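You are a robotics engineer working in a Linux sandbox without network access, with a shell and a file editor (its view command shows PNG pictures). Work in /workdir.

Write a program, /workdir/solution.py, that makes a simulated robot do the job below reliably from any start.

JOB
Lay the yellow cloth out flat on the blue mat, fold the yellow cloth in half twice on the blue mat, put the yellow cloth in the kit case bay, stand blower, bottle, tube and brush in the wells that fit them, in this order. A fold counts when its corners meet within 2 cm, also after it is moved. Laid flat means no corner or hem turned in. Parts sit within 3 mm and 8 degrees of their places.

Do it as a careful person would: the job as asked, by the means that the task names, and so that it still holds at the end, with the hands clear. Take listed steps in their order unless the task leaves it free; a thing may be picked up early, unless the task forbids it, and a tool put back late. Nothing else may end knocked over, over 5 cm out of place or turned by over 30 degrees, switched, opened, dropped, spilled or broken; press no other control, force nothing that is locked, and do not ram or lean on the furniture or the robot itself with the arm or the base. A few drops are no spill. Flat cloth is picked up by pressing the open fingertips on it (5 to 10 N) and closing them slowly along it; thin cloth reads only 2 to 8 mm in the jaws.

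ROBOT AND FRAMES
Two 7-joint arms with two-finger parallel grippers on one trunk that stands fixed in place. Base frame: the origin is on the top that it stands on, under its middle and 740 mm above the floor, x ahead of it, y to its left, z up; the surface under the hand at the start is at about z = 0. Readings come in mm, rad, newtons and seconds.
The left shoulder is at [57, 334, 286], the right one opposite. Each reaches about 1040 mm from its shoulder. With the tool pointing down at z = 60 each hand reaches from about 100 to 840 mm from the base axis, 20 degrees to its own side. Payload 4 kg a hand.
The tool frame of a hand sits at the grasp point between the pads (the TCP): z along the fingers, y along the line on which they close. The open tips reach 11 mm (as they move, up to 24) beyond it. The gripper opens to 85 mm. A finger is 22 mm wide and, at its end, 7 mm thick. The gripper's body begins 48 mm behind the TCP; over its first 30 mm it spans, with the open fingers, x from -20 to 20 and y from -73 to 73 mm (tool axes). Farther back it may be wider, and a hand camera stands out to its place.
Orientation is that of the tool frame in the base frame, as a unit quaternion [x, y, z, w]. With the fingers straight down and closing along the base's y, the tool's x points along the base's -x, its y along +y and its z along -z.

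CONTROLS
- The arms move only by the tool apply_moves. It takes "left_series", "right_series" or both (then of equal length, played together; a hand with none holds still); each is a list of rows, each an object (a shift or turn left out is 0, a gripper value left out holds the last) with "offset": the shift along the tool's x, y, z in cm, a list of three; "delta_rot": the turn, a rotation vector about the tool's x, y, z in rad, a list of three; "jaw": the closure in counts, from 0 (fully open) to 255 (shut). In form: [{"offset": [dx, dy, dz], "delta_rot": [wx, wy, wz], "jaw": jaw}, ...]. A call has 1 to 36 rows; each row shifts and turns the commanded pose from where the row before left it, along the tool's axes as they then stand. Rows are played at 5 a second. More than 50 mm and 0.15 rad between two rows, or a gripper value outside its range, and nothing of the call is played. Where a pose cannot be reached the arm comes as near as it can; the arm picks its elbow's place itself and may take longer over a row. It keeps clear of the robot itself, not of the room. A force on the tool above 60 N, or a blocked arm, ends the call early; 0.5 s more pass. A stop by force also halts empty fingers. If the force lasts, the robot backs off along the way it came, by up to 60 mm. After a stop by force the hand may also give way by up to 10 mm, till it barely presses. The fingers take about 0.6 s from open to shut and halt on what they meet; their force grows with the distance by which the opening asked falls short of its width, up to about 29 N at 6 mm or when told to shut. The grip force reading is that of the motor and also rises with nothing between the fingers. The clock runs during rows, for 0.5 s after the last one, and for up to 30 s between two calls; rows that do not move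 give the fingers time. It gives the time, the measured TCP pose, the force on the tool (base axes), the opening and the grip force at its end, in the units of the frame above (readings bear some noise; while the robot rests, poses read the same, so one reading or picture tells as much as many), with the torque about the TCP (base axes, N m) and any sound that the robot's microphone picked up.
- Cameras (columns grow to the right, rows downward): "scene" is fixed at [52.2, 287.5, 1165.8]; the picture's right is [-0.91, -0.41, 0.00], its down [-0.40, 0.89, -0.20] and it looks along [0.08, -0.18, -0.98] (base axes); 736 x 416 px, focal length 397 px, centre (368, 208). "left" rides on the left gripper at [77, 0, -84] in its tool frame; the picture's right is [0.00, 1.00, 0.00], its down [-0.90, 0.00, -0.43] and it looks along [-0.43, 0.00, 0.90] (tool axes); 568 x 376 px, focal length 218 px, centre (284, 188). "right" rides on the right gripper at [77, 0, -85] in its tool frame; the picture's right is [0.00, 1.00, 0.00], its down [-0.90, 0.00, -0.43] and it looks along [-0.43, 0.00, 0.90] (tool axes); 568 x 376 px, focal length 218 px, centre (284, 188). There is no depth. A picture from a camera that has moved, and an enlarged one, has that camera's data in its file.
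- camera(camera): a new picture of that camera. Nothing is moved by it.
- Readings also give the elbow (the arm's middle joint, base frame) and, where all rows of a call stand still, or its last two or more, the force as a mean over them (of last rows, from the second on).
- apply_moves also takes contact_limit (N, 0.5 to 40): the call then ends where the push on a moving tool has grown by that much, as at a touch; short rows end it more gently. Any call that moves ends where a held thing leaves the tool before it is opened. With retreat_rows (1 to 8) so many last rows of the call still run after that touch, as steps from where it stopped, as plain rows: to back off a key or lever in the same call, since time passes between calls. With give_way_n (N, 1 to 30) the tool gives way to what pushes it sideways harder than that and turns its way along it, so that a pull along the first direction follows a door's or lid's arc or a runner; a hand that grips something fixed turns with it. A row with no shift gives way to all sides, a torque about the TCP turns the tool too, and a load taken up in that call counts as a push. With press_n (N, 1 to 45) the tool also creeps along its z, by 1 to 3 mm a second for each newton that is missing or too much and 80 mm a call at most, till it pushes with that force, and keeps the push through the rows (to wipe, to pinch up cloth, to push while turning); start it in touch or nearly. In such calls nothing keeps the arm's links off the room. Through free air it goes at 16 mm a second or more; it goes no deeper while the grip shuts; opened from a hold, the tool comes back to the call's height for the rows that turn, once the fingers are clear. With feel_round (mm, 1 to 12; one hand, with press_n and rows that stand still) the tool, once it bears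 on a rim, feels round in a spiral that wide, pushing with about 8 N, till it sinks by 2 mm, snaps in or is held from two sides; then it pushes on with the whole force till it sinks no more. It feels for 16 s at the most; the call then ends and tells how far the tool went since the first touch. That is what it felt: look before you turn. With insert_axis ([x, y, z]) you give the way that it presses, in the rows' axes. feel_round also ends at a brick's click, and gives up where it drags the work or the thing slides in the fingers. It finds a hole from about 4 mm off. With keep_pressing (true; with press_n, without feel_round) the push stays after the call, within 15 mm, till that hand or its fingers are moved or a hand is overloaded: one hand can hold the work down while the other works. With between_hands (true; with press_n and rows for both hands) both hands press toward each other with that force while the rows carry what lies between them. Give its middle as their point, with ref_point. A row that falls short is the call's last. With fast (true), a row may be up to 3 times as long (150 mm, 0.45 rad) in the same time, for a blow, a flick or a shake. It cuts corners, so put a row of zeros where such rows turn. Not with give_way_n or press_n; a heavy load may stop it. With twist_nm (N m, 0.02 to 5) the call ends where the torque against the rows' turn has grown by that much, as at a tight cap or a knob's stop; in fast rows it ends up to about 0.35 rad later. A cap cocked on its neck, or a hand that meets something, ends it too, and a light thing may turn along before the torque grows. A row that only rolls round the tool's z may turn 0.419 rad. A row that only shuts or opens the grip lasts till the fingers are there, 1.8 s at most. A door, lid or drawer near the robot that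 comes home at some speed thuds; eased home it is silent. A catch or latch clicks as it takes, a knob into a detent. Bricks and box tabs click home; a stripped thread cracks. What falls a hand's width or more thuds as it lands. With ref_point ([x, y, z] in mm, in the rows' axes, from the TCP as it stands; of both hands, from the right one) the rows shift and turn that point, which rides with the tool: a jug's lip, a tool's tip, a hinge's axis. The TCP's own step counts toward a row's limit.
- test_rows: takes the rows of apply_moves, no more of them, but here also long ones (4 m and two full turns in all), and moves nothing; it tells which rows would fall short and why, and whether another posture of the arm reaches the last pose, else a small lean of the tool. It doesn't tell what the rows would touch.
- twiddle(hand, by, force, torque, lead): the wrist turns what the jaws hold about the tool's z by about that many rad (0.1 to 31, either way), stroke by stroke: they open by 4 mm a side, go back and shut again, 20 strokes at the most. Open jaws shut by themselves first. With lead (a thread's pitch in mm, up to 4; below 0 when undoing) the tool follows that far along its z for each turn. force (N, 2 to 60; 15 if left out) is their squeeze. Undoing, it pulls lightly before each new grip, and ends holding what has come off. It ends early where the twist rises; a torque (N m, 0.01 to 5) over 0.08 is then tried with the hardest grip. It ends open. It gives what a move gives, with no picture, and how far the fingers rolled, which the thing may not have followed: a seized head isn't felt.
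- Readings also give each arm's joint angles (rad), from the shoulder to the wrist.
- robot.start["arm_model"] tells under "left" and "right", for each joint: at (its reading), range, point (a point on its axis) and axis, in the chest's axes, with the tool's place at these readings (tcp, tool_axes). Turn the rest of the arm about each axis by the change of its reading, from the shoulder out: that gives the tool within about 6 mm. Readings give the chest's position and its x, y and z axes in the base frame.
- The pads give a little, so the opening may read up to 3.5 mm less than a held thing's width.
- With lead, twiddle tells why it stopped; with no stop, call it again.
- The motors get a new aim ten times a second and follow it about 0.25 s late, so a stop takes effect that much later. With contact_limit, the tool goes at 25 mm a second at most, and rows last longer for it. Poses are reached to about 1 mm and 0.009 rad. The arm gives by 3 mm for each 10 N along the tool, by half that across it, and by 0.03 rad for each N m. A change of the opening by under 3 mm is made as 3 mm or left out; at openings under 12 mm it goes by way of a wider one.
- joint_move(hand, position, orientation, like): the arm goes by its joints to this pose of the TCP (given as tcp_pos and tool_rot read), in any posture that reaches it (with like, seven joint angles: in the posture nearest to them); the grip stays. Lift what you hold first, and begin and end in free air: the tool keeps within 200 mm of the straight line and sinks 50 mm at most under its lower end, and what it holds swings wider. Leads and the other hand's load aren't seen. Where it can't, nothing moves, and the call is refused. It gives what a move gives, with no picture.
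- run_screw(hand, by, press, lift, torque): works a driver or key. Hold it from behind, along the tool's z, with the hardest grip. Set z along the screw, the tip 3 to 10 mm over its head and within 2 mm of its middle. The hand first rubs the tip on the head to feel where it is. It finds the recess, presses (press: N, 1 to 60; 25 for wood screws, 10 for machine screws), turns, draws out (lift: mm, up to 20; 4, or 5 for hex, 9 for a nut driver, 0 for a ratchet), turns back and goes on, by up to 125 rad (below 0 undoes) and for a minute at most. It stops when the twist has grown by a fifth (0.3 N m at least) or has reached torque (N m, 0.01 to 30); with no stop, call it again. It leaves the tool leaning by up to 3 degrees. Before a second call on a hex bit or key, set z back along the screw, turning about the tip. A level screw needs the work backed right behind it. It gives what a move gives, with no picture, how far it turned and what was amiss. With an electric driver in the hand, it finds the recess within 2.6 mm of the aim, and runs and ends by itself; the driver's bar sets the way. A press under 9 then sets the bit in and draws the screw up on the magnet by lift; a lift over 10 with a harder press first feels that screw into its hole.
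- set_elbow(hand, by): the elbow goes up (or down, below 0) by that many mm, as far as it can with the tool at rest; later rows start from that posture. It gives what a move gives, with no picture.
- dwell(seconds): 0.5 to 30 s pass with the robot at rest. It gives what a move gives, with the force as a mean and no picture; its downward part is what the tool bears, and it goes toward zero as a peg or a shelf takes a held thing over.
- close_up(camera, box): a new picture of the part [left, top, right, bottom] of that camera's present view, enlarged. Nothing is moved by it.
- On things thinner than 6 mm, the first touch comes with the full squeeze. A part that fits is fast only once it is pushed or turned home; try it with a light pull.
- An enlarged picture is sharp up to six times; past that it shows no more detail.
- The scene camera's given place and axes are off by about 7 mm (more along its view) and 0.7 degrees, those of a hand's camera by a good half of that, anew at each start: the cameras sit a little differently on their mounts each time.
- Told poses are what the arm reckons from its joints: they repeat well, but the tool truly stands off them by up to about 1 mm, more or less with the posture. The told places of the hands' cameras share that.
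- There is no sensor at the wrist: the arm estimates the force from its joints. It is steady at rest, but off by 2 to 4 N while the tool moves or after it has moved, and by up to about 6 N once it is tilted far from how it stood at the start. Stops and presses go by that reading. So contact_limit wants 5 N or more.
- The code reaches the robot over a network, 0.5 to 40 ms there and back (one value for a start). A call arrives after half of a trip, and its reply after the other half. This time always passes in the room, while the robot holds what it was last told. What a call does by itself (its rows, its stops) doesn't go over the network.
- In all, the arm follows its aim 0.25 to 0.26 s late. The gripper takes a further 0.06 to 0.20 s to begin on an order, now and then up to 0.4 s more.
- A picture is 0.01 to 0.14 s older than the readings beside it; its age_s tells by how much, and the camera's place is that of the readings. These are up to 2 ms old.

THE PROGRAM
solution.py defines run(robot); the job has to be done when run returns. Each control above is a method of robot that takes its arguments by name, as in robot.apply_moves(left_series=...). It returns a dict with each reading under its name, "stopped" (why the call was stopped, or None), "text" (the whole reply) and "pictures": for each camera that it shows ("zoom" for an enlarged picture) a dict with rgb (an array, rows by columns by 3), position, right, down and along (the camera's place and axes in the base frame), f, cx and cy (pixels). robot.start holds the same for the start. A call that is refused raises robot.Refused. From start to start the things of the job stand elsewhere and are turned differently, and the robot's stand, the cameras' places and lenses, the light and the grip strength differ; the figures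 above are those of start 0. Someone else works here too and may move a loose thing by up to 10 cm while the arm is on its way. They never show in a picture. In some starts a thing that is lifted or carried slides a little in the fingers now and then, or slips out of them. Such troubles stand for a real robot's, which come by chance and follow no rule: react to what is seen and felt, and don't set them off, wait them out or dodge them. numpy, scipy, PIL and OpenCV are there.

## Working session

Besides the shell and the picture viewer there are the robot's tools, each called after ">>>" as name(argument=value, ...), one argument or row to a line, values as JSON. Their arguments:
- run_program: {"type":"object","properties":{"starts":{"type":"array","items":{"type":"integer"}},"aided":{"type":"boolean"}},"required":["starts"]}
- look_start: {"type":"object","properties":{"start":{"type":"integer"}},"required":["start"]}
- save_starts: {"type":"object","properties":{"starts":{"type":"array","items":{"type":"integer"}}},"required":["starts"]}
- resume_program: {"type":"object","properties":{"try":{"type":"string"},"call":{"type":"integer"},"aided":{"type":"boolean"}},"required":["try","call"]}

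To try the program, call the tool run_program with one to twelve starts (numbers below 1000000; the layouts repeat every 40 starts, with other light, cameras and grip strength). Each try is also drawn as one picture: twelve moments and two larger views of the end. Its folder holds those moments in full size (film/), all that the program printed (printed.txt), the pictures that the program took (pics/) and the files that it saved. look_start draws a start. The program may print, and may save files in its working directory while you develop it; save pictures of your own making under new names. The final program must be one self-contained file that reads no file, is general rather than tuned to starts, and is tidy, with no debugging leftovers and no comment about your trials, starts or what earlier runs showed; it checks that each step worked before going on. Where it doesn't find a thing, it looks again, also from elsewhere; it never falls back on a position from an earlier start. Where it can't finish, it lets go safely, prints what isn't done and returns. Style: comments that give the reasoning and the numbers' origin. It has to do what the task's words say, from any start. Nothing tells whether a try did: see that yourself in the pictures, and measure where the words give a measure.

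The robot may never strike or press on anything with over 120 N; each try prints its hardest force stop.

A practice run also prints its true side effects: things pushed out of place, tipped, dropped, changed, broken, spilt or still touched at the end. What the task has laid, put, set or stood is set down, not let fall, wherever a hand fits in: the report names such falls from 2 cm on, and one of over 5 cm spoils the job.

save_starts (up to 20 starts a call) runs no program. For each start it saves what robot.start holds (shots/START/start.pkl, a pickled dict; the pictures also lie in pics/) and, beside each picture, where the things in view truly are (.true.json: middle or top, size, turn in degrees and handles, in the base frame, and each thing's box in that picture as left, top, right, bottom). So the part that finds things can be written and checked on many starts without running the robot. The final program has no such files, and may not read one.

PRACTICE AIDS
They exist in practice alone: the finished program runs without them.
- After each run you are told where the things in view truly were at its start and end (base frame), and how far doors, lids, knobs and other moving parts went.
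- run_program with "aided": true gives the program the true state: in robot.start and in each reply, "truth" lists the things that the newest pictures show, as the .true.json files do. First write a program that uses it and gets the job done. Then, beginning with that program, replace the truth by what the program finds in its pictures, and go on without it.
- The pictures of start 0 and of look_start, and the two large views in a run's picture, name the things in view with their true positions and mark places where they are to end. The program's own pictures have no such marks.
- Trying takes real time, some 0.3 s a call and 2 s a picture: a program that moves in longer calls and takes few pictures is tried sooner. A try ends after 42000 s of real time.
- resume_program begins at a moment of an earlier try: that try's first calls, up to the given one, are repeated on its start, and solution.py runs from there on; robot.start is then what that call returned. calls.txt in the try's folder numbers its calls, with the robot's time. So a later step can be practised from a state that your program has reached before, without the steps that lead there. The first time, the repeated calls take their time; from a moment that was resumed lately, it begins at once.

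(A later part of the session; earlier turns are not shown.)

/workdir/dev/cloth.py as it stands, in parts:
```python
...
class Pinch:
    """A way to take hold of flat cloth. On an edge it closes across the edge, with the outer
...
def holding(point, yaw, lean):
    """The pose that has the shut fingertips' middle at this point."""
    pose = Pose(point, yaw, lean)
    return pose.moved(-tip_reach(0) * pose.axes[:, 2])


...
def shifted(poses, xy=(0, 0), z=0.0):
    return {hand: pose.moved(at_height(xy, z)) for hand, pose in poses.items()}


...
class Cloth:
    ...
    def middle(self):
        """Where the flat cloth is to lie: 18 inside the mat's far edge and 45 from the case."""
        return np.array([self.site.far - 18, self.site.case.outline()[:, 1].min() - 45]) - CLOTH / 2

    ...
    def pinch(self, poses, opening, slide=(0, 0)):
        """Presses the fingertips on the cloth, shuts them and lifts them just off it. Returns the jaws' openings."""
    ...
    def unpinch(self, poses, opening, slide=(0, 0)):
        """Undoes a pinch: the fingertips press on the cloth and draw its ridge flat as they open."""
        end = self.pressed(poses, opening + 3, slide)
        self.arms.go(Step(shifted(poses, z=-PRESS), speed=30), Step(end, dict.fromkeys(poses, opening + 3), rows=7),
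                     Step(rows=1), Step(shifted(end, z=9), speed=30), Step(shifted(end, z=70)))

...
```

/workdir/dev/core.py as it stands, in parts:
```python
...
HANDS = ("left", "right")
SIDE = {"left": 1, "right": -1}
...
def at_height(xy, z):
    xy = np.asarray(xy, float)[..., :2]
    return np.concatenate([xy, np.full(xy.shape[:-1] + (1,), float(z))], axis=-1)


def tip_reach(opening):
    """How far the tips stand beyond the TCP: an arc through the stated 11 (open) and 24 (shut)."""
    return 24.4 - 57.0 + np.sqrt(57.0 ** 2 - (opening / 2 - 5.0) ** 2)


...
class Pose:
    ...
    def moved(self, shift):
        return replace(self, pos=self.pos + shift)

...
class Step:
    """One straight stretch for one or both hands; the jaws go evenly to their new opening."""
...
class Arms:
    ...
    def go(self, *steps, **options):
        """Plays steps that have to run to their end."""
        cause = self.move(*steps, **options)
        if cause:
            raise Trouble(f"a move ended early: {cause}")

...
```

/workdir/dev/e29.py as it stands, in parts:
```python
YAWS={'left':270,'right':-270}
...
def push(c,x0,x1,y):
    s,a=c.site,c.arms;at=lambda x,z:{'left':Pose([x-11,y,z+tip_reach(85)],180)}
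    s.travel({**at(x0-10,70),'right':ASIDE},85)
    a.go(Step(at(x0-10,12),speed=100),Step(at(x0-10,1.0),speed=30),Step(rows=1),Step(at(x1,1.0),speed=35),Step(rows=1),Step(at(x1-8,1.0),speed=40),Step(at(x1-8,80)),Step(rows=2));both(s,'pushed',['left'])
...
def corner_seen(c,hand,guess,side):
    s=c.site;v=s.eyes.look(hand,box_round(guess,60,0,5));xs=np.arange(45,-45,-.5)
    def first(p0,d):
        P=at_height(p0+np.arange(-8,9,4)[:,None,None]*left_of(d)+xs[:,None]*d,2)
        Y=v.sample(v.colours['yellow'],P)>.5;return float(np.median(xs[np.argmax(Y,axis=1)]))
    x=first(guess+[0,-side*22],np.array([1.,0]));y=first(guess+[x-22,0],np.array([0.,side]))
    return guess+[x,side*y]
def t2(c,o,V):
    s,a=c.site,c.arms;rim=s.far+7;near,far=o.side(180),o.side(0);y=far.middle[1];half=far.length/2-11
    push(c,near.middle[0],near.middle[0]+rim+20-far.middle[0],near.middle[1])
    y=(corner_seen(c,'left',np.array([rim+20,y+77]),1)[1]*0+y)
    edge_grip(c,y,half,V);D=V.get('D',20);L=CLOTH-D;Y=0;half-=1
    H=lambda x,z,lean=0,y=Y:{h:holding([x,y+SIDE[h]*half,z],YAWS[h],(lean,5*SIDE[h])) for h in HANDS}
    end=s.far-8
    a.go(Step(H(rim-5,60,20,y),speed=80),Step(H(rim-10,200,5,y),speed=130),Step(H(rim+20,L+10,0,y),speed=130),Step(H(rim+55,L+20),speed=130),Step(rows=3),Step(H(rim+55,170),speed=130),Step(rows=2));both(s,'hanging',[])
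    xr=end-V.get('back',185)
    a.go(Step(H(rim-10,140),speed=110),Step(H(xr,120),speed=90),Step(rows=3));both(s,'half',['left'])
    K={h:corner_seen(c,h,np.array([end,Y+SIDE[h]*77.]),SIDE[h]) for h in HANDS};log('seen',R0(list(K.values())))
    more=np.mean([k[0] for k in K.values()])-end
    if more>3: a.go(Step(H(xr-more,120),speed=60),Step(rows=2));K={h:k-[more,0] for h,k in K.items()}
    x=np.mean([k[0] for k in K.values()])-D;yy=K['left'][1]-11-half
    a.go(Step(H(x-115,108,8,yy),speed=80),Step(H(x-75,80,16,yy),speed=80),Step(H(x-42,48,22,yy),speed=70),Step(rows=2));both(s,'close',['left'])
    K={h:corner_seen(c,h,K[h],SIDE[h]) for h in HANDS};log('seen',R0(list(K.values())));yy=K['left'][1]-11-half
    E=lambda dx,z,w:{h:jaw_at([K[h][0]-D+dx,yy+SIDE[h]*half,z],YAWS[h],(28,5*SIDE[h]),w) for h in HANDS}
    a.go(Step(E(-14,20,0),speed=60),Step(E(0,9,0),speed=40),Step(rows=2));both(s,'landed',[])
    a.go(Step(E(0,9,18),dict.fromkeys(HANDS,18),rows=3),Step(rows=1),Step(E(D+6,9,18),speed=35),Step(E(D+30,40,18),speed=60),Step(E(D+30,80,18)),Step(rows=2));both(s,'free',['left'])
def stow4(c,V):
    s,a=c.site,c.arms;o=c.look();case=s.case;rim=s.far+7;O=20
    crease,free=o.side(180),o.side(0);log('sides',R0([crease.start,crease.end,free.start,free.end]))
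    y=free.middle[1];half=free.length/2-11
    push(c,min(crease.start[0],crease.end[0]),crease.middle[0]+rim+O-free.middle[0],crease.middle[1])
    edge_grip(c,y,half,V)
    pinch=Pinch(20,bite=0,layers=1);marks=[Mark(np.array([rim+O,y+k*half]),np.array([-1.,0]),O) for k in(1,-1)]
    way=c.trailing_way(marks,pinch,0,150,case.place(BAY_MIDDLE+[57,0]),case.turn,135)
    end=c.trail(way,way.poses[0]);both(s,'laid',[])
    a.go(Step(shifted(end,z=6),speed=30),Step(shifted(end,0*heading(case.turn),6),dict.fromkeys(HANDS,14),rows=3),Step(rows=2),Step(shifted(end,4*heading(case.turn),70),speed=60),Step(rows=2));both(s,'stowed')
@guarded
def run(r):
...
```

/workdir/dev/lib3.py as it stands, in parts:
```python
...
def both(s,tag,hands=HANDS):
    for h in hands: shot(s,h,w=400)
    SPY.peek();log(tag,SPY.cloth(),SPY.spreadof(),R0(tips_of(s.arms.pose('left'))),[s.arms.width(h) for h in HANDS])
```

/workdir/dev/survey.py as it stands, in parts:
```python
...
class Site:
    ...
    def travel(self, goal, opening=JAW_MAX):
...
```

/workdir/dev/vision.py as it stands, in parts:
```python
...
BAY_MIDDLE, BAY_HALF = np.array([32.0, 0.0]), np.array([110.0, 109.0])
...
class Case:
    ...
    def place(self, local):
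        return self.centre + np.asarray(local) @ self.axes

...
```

```bash
cd /workdir; cat dev/outline.py
```

```text
# ---------------------------------------------------------------- the cloth's outline

CLOTH = 310.0  # its side, measured when it lies flat


@dataclass(frozen=True, eq=False)
class Edge:
    """A straight stretch of the outline, with the cloth on its left."""
    start: np.ndarray
    end: np.ndarray

    @property
    def length(self):
        return float(np.linalg.norm(self.end - self.start))

    @property
    def along(self):
        return unit(self.end - self.start)

    @property
    def inward(self):
        return left_of(self.along)

    @property
    def middle(self):
        return (self.start + self.end) / 2


@dataclass(frozen=True, eq=False)
class Corner:
    """Where two straight stretches meet; gap is how far the outline stays short of that point."""
    tip: np.ndarray
    before: Edge
    after: Edge
    gap: float

    @property
    def angle(self):
        return 180.0 - wrap(bearing(self.after.along) - bearing(self.before.along))

    @property
    def inward(self):
        return unit(self.after.along - self.before.along)


def fit_line(points):
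    middle = points.mean(axis=0)
    along = np.linalg.svd(points - middle, full_matrices=False)[2][0]
    return middle, along * np.sign(along @ (points[-1] - points[0]))


def meeting(first, second):
    """Where two lines, each a point and a direction, cross."""
    (p, u), (q, v) = first, second
    return p + u * ((q - p) @ left_of(v)) / (u @ left_of(v) or 1e-9)


def largest_patch(cover):
    """The largest patch of a plan with 1 mm cells, and its border: anticlockwise, a point each mm."""
    labels, count = ndimage.label(ndimage.binary_opening(cover > 0.5))
    areas = np.bincount(labels.ravel())[1:]
    if count == 0 or areas.max() < 1500:
        raise Trouble("the yellow cloth wasn't found")
    mask = ndimage.binary_fill_holes(labels == 1 + np.argmax(areas))
    contours, _ = cv2.findContours(mask.astype(np.uint8), cv2.RETR_EXTERNAL, cv2.CHAIN_APPROX_NONE)
    line = ndimage.gaussian_filter1d(max(contours, key=len)[:, 0, ::-1].astype(float), 1.5, axis=0, mode="wrap")
    if cv2.contourArea(line.astype(np.float32), oriented=True) < 0:
        line = line[::-1]
    line = np.vstack([line, line[:1]])
    way = np.concatenate([[0], np.cumsum(np.linalg.norm(np.diff(line, axis=0), axis=1))])
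    return mask, np.column_stack([np.interp(np.arange(0, way[-1], 1.0), way, line[:, axis]) for axis in (0, 1)])


def sharp_bends(line):
    """Where a border turns outward by over 35 degrees between the 12 mm before and the 12 mm after."""
    back, ahead = line - np.roll(line, 12, axis=0), np.roll(line, -12, axis=0) - line
    bend = wrap(np.degrees(np.arctan2(ahead[:, 1], ahead[:, 0]) - np.arctan2(back[:, 1], back[:, 0])))
    return np.flatnonzero((bend > 35) & (bend == ndimage.maximum_filter1d(bend, 21, mode="wrap")))


class Outline:
    """The cloth's footprint. Raised folds seem to cover more than they do, each view in another
    direction, so a spot counts only if all views that show it are yellow there."""

    def __init__(self, views, low, high, z=1.0):
        points = at_height(grid(low, high, 1.0), z)
        seen = np.array([view.shows(points) & view.clear_of_hand(points) for view in views])
        yellow = np.array([view.sample(view.colours["yellow"], points) for view in views])
        self.mask, line = largest_patch(np.where(seen, yellow, 1.0).min(axis=0) * seen.any(axis=0))
        self.views, self.low, self.z, self.area = views, np.array(low, float), z, float(self.mask.sum())
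        self.line, self.middle = self.low + line, self.low + np.argwhere(self.mask).mean(axis=0)

    def covers(self, xy):
        cells = np.round(np.asarray(xy) - self.low).astype(int)
        inside = np.all((cells >= 0) & (cells < self.mask.shape), axis=-1)
        cells = np.clip(cells, 0, np.array(self.mask.shape) - 1)
        return inside & self.mask[cells[..., 0], cells[..., 1]]

    def run_from(self, index, way, play=1.0):
        """The outline from a tip on, forward (way 1) or back (-1), for as long as it is straight."""
        points = self.line[(index + way * np.arange(5, 340)) % len(self.line)]
        for count in range(16, len(points), 4):
            middle, along = fit_line(points[:count])
            if np.abs((points[:count] - middle) @ left_of(along)).max() > play * (1.5 + 0.015 * count):
                return points[:max(count - int(9 * play), 12)]
        return points

    def rim(self, point, inward):
        """How far inward of this point the cloth begins, over the width of a finger."""
        depths = np.arange(-14, 15)
        spots = point + np.arange(-8, 9, 4)[:, None, None] * left_of(inward) + depths[:, None] * inward
        return float(np.median(depths[0] - 0.5 + np.sum(~self.covers(spots), axis=1)))

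    @cached_property
    def corners(self):
        """The outline's sharp outward bends."""
        corners = []
        for index in sharp_bends(self.line):
            runs = [self.run_from(index, way) for way in (-1, 1)]
            # Near the tip an edge is followed more closely than by the line through all of it.
            before, after = (fit_line(run[:40]) for run in runs)
            if abs(before[1] @ left_of(after[1])) > 0.3:
                tip = meeting(before, after)
                corners.append(Corner(tip, Edge(runs[0][-1], tip), Edge(tip, runs[1][-1]),
                                      float(np.linalg.norm(self.line - tip, axis=1).min())))
        return corners

    def stray(self, edge):
        """How far the outline strays from a straight edge."""
        return cdist(np.linspace(edge.start, edge.end, 40), self.line).min(axis=1).max()

    @property
    def square_corners(self):
        return [corner for corner in self.corners if abs(corner.angle - 90) < 20 and corner.gap < 7
                and min(corner.before.length, corner.after.length) > 25]

    @cached_property
    def hems(self):
        """Whole sides of the cloth that lie free between two square corners, each with its flaws in mm."""
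        hems = []
        for first, second in itertools.permutations(self.square_corners, 2):
            edge = Edge(first.tip, second.tip)
            if (abs(edge.length - CLOTH) < 25 and self.stray(edge) < 25
                    and min(first.after.along @ edge.along, second.before.along @ edge.along) > 0.93):
                hems.append((edge, abs(edge.length - CLOTH) + first.gap + second.gap
                             + (abs(first.angle - 90) + abs(second.angle - 90)) / 2))
        return hems

    @cached_property
    def hem_parts(self):
        """The fairly straight stretches that begin at a square corner."""
        parts = []
        for corner in self.square_corners:
            index = np.argmin(np.linalg.norm(self.line - corner.tip, axis=1))
            parts += [Edge(self.run_from(index, -1, 2)[-1], corner.tip), Edge(corner.tip, self.run_from(index, 1, 2)[-1])]
        return parts

    @cached_property
    def sides(self):
        """The four straight lines that fit the outline best, as edges in anticlockwise order."""
        box = cv2.boxPoints(cv2.minAreaRect(self.line.astype(np.float32))).astype(float)
        box = box[np.argsort([bearing(point - self.middle) for point in box])]
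        ends = [int(np.argmin(np.linalg.norm(self.line - point, axis=1))) for point in box]
        lines = []
        for first, last in zip(ends, np.roll(ends, -1)):
            count = (last - first) % len(self.line)
            lines.append(fit_line(np.roll(self.line, -first, axis=0)[count // 12:max(count - count // 12, 2)]))
        tips = [meeting(lines[i - 1], lines[i]) for i in range(4)]
        return [Edge(tips[i - 1], tips[i]) for i in range(4)]

    @property
    def side_pairs(self):
        """The lengths of the opposite sides."""
        return [(self.sides[first].length, self.sides[first + 2].length) for first in (0, 1)]

    @property
    def least_reach(self):
        """The shortest distance between the outline's four tips; a hem that is tucked under shortens it."""
        tips = np.array([self.line[np.argmax(self.line @ (edge.start - self.middle))] for edge in self.sides])
        return np.linalg.norm(tips - np.roll(tips, 1, axis=0), axis=1).min()

    def side(self, outward):
        """The side that faces this way."""
        return min(self.sides, key=lambda edge: edge.inward @ heading(outward))

    def shift_in(self, view, point):
        """How far the cloth round this point has shifted in a new, closer view; None if it isn't there."""
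        half, play = 30, 14
        near = grid(point - half, point + half + 0.5, 1.0)
        wide = at_height(grid(point - half - play, point + half + play + 0.5, 1.0), self.z)
        seen = (view.shows(wide) & view.clear_of_hand(wide, 0.08)).astype(np.float32)
        signs = seen * (2 * view.sample(view.colours["yellow"], wide) - 1)
        known = (2.0 * self.covers(near) - 1).astype(np.float32)
        agree = (cv2.matchTemplate(signs, known, cv2.TM_CCORR)
                 / np.maximum(cv2.matchTemplate(seen, np.ones_like(known), cv2.TM_CCORR), 0.4 * known.size))
        shifts = grid((-play, -play), (play + 1, play + 1), 1.0)
        best = np.unravel_index(np.argmax(agree - 0.002 * np.linalg.norm(shifts, axis=-1)), agree.shape)
        log('shift', R0(shifts[best]), round(float(agree[best]), 2))
        return shifts[best] if agree[best] > 0.7 and np.abs(shifts[best]).max() < play else None
```

```bash
cd /workdir
python3 - <<'E'
s=open('dev/e29.py').read()
s=s.replace("""    push(c,near.middle[0],near.middle[0]+rim+20-far.middle[0],near.middle[1])
    y=(corner_seen(c,'left',np.array([rim+20,y+77]),1)[1]*0+y)
""","""    G=lambda dx:{h:holding([far.middle[0]-80+dx,y+SIDE[h]*(half-4),0],YAWS[h],(0,5*SIDE[h])) for h in HANDS};dx=rim+21-far.middle[0]
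    s.travel(shifted(G(0),z=70),36);c.pinch(G(0),36);a.go(Step(shifted(G(dx),z=5),speed=40),Step(rows=1));c.unpinch(G(dx),36);both(s,'dragged',[])
""")
i=s.index("    pinch=Pinch(20");j=s.index("@guarded")
s=s[:i]+"""    half-=1;D=V.get('D',20);by=case.place(BAY_MIDDLE)[1];x1=case.place(BAY_MIDDLE)[0]-109+17+155-D
    H=lambda x,y,z,lean=0,k=5:{h:holding([x,y+SIDE[h]*half,z],YAWS[h],(lean,5 if h=='left' else -k)) for h in HANDS}
    a.go(Step(H(rim-5,y,50,20),speed=70),Step(H(rim-30,y,130,8),speed=100),Step(H(rim-70,y,195),speed=100),Step(H(x1-140,by,195,0,14),speed=130),Step(rows=4));both(s,'hanging',[])
    a.go(Step(H(x1-140,by,155,0,14),speed=80),Step(H(x1-95,by,115,4,14),speed=90),Step(H(x1-30,by,42,12,16),speed=90),Step(H(x1,by,13,15,18),speed=50),Step(rows=2));both(s,'laid',[])
    E=lambda dx,z,w:{h:p.moved(at_height((dx+w/2,0),z+tip_reach(w)-tip_reach(0))) for h,p in H(x1,by,13,15,18).items()}
    a.go(Step(E(0,0,18),dict.fromkeys(HANDS,18),rows=3),Step(rows=1),Step(E(12,6,18),speed=30),Step(E(22,50,18),speed=50),Step(E(22,80,18)),Step(rows=2));both(s,'stowed',['left'])
"""+s[j:]
open('dev/e30.py','w').write(s)
E
./mk core vision survey outline hang cloth spy lib3 e30; echo "D=14" > dev/state/queue; cat shots/11/pics/*scene*.true.json 2>/dev/null | head -c 1500
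```

```text
{"time_s": 0.0, "things": [{"name": "yellow cloth", "centre": [256.0, -31.0, 16.0], "corners": [[302.0, -169.0, 1.0], [288.0, 77.0, 1.0], [238.0, 117.0, 13.0], [208.0, -111.0, 6.0]], "top_z": 58.0, "own_corners": [[302.0, -169.0, 1.0], [236.0, -82.0, 2.0], [288.0, 77.0, 1.0], [283.0, -52.0, 34.0]], "lies_open": 0.25, "box": [341, 196, 412, 316]}, {"name": "blue mat", "top": [235.0, -40.0, 0.0], "size": [864.0, 594.0], "yaw": 90.0}, {"name": "kit case bay", "top": [377.0, 260.0, 4.0], "size": [218.0, 220.0], "yaw": 90.0}, {"name": "air blower", "centre": [179.0, -324.0, 58.0], "size": [50.0, 50.0, 116.0], "yaw": -146.0, "tilt": 0, "foot_top_z": [0.0, 116.0], "box": [266, 337, 290, 361]}, {"name": "lens fluid bottle", "centre": [153.0, -167.0, 40.0], "size": [30.0, 30.0, 80.0], "yaw": 176.0, "tilt": 0, "foot_top_z": [0.0, 80.0], "box": [299, 273, 315, 288]}, {"name": "swab tube", "centre": [273.0, -245.0, 40.0], "size": [24.0, 24.0, 80.0], "yaw": -76.0, "tilt": 0, "foot_top_z": [0.0, 80.0], "box": [327, 334, 340, 346]}, {"name": "lens brush", "centre": [294.0, -288.0, 37.0], "size": [16.0, 16.0, 74.0], "yaw": 58.0, "tilt": 0, "foot_top_z": [0.0, 74.0], "box": [328, 357, 337, 366]}, {"name": "kit case", "centre": [345.0, 260.0, 14.0], "size": [230.0, 296.0, 28.0], "yaw": 90.0, "tilt": 0, "foot_top_z": [0.0, 28.0], "box": [394, 99, 550, 241]}]}
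```

>>> resume_program(
  try="020_start11",
  call=294,
  aided=true,
)

```text
start 11: the program ran to its end; ended at 523 s after 66 calls; force stops 0; side effects: none; picture: runs/054_start11/film.png
truly, at the start (base frame, mm): yellow cloth middle [256.0, -31.0, 16.0], its own corners [[302.0, -169.0, 1.0], [236.0, -82.0, 2.0], [288.0, 77.0, 1.0], [283.0, -52.0, 34.0]], 25% lying open; blue mat top [235.0, -40.0, 0.0], turned 90.0 degrees; kit case bay top [377.0, 260.0, 4.0], turned 90.0 degrees; air blower middle [179.0, -324.0, 58.0], turned -146.0 degrees; lens fluid bottle middle [153.0, -167.0, 40.0], turned 176.0 degrees; swab tube middle [273.0, -245.0, 40.0], turned -76.0 degrees; lens brush middle [294.0, -288.0, 37.0], turned 58.0 degrees; kit case middle [345.0, 260.0, 14.0], turned 90.0 degrees
truly, at the end (base frame, mm): yellow cloth middle [377.0, 261.0, 10.0], its own corners [[449.0, 334.0, 15.0], [447.0, 329.0, 14.0], [441.0, 336.0, 14.0], [451.0, 333.0, 16.0]], 24% lying open; kit case bay top [377.0, 260.0, 4.0], turned 90.0 degrees; air blower middle [176.0, -381.0, 58.0], turned -146.0 degrees; lens fluid bottle middle [399.0, -365.0, 40.0], turned -93.0 degrees; swab tube middle [256.0, -364.0, 40.0], turned -46.0 degrees; lens brush middle [335.0, -378.0, 37.0], turned 58.0 degrees; kit case middle [345.0, 260.0, 14.0], turned 90.0 degrees; brown shipping box lid flap middle [315.0, 543.0, 2.0], turned to 0.0 degrees (shut 90.0, open 0.0); brown shipping box left lid wing middle [421.0, 641.0, 2.0], turned to 0.0 degrees (shut 90.0, open 0.0); brown shipping box lid middle [315.0, 644.0, 2.0], turned to 0.0 degrees (shut 90.0, open 0.0); brown shipping box right lid wing middle [209.0, 641.0, 2.0], turned to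 0.0 degrees (shut 90.0, open 0.0); brown shipping box left back ear middle [431.0, 751.0, 2.0], turned to 0.0 degrees (shut 90.0, open 0.0)
truly, parts that move: brown shipping box lid flap turns from 90 (shut) to 0 (open) degrees: 0 at the start, 0 to 0 on the way, 0 at the end; brown shipping box lid turns from 90 (shut) to 0 (open) degrees: 0 at the start, 0 to 0 on the way, 0 at the end; brown shipping box right lid wing turns from 90 (shut) to 0 (open) degrees: 0 at the start, 0 to 0 on the way, 0 at the end; brown shipping box left lid wing turns from 90 (shut) to 0 (open) degrees: 0 at the start, 0 to 0 on the way, 0 at the end; brown shipping box left back ear turns from 90 (shut) to 0 (open) degrees: 0 at the start, 0 to 0 on the way, 0 at the end; brown shipping box back wall turns from 90 (shut) to 0 (open) degrees: -0 at the start, -0 to -0 on the way, -0 at the end
ok 523s stages  troubles 0
```

```bash
cd /workdir; ./sv 190 40
```

```text
#4 413s VARIANT {D: 14} 10:22:16
#7 426s pinch [1.9, 2.6]
#10 431s dragged [[554,-7,-1],[247,-11,3],[247,-6,1],[554,-11,1]] top 11 open 0.5 MISS1 5 [481,-21,69] [39.0, 39.0]
#14 438s under [[547,-11,21],[247,-11,3],[247,-6,1],[547,-13,23]] top 24 open 0.49 MISS1 5 [498,-18,11] [85.1, 85.1]
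#16 441s shut [[550,-13,21],[249,-11,3],[250,-7,1],[551,-14,25]] top 26 open 0.48 MISS1 5 [542,-17,6] [2.9, 2.6]
#18 447s hanging [[595,68,188],[606,64,-129],[598,75,-125],[594,67,190]] top 191 open 0.05 MISS1 14 [594,64,170] [2.6, 2.6]
#21 452s half [[340,69,137],[561,73,-30],[555,82,-33],[340,68,140]] top 142 open 0.37 MISS1 11 [340,65,120] [2.6, 2.6]
#23 452s seen [[542,80],[541,-75]]
#27 457s close [[476,74,64],[547,72,3],[547,81,6],[477,73,67]] top 68 open 0.28 MISS1 9 MISS2 95 [469,70,49] [2.6, 2.6]
#29 457s seen [[548,80],[550,-74]]
#31 460s landed [[544,73,24],[554,73,-4],[552,82,-3],[545,72,28]] top 28 open 0.25 MISS1 9 MISS2 33 [536,69,10] [2.6, 2.6]
#34 463s free [[556,76,2],[553,73,-5],[552,82,-4],[557,77,3]] top 19 open 0.25 MISS1 9 MISS2 10 [571,69,85] [18.2, 18.2]
#48 486s sides [[404,80],[404,-77],[557,-76],[556,82]]
#53 494s pushed [[556,76,2],[553,73,-5],[552,82,-4],[557,77,3]] top 19 open 0.25 MISS1 9 MISS2 10 [387,1,67] [82.9, 85.1]
#57 506s under [[546,75,25],[544,71,22],[541,79,20],[548,74,27]] top 30 open 0.25 MISS1 9 MISS2 11 [497,70,12] [82.9, 85.1]
#59 508s shut [[548,76,20],[548,71,18],[547,79,15],[549,76,24]] top 25 open 0.24 MISS1 9 MISS2 10 [541,71,7] [4.5, 3.8]
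#61 515s hanging [[286,331,210],[286,326,208],[287,333,205],[285,330,214]] top 216 open 0.06 MISS1 8 MISS2 10 [286,325,195] [3.2, 3.2]
#63 519s laid [[430,332,28],[430,327,25],[430,335,22],[430,332,32]] top 37 open 0.22 MISS1 9 MISS2 10 [426,327,14] [3.8, 3.5]
#66 523s stowed [[449,334,15],[447,329,14],[441,336,14],[451,333,16]] top 25 open 0.24 MISS1 9 MISS2 11 [458,328,94] [18.2, 17.6]
```

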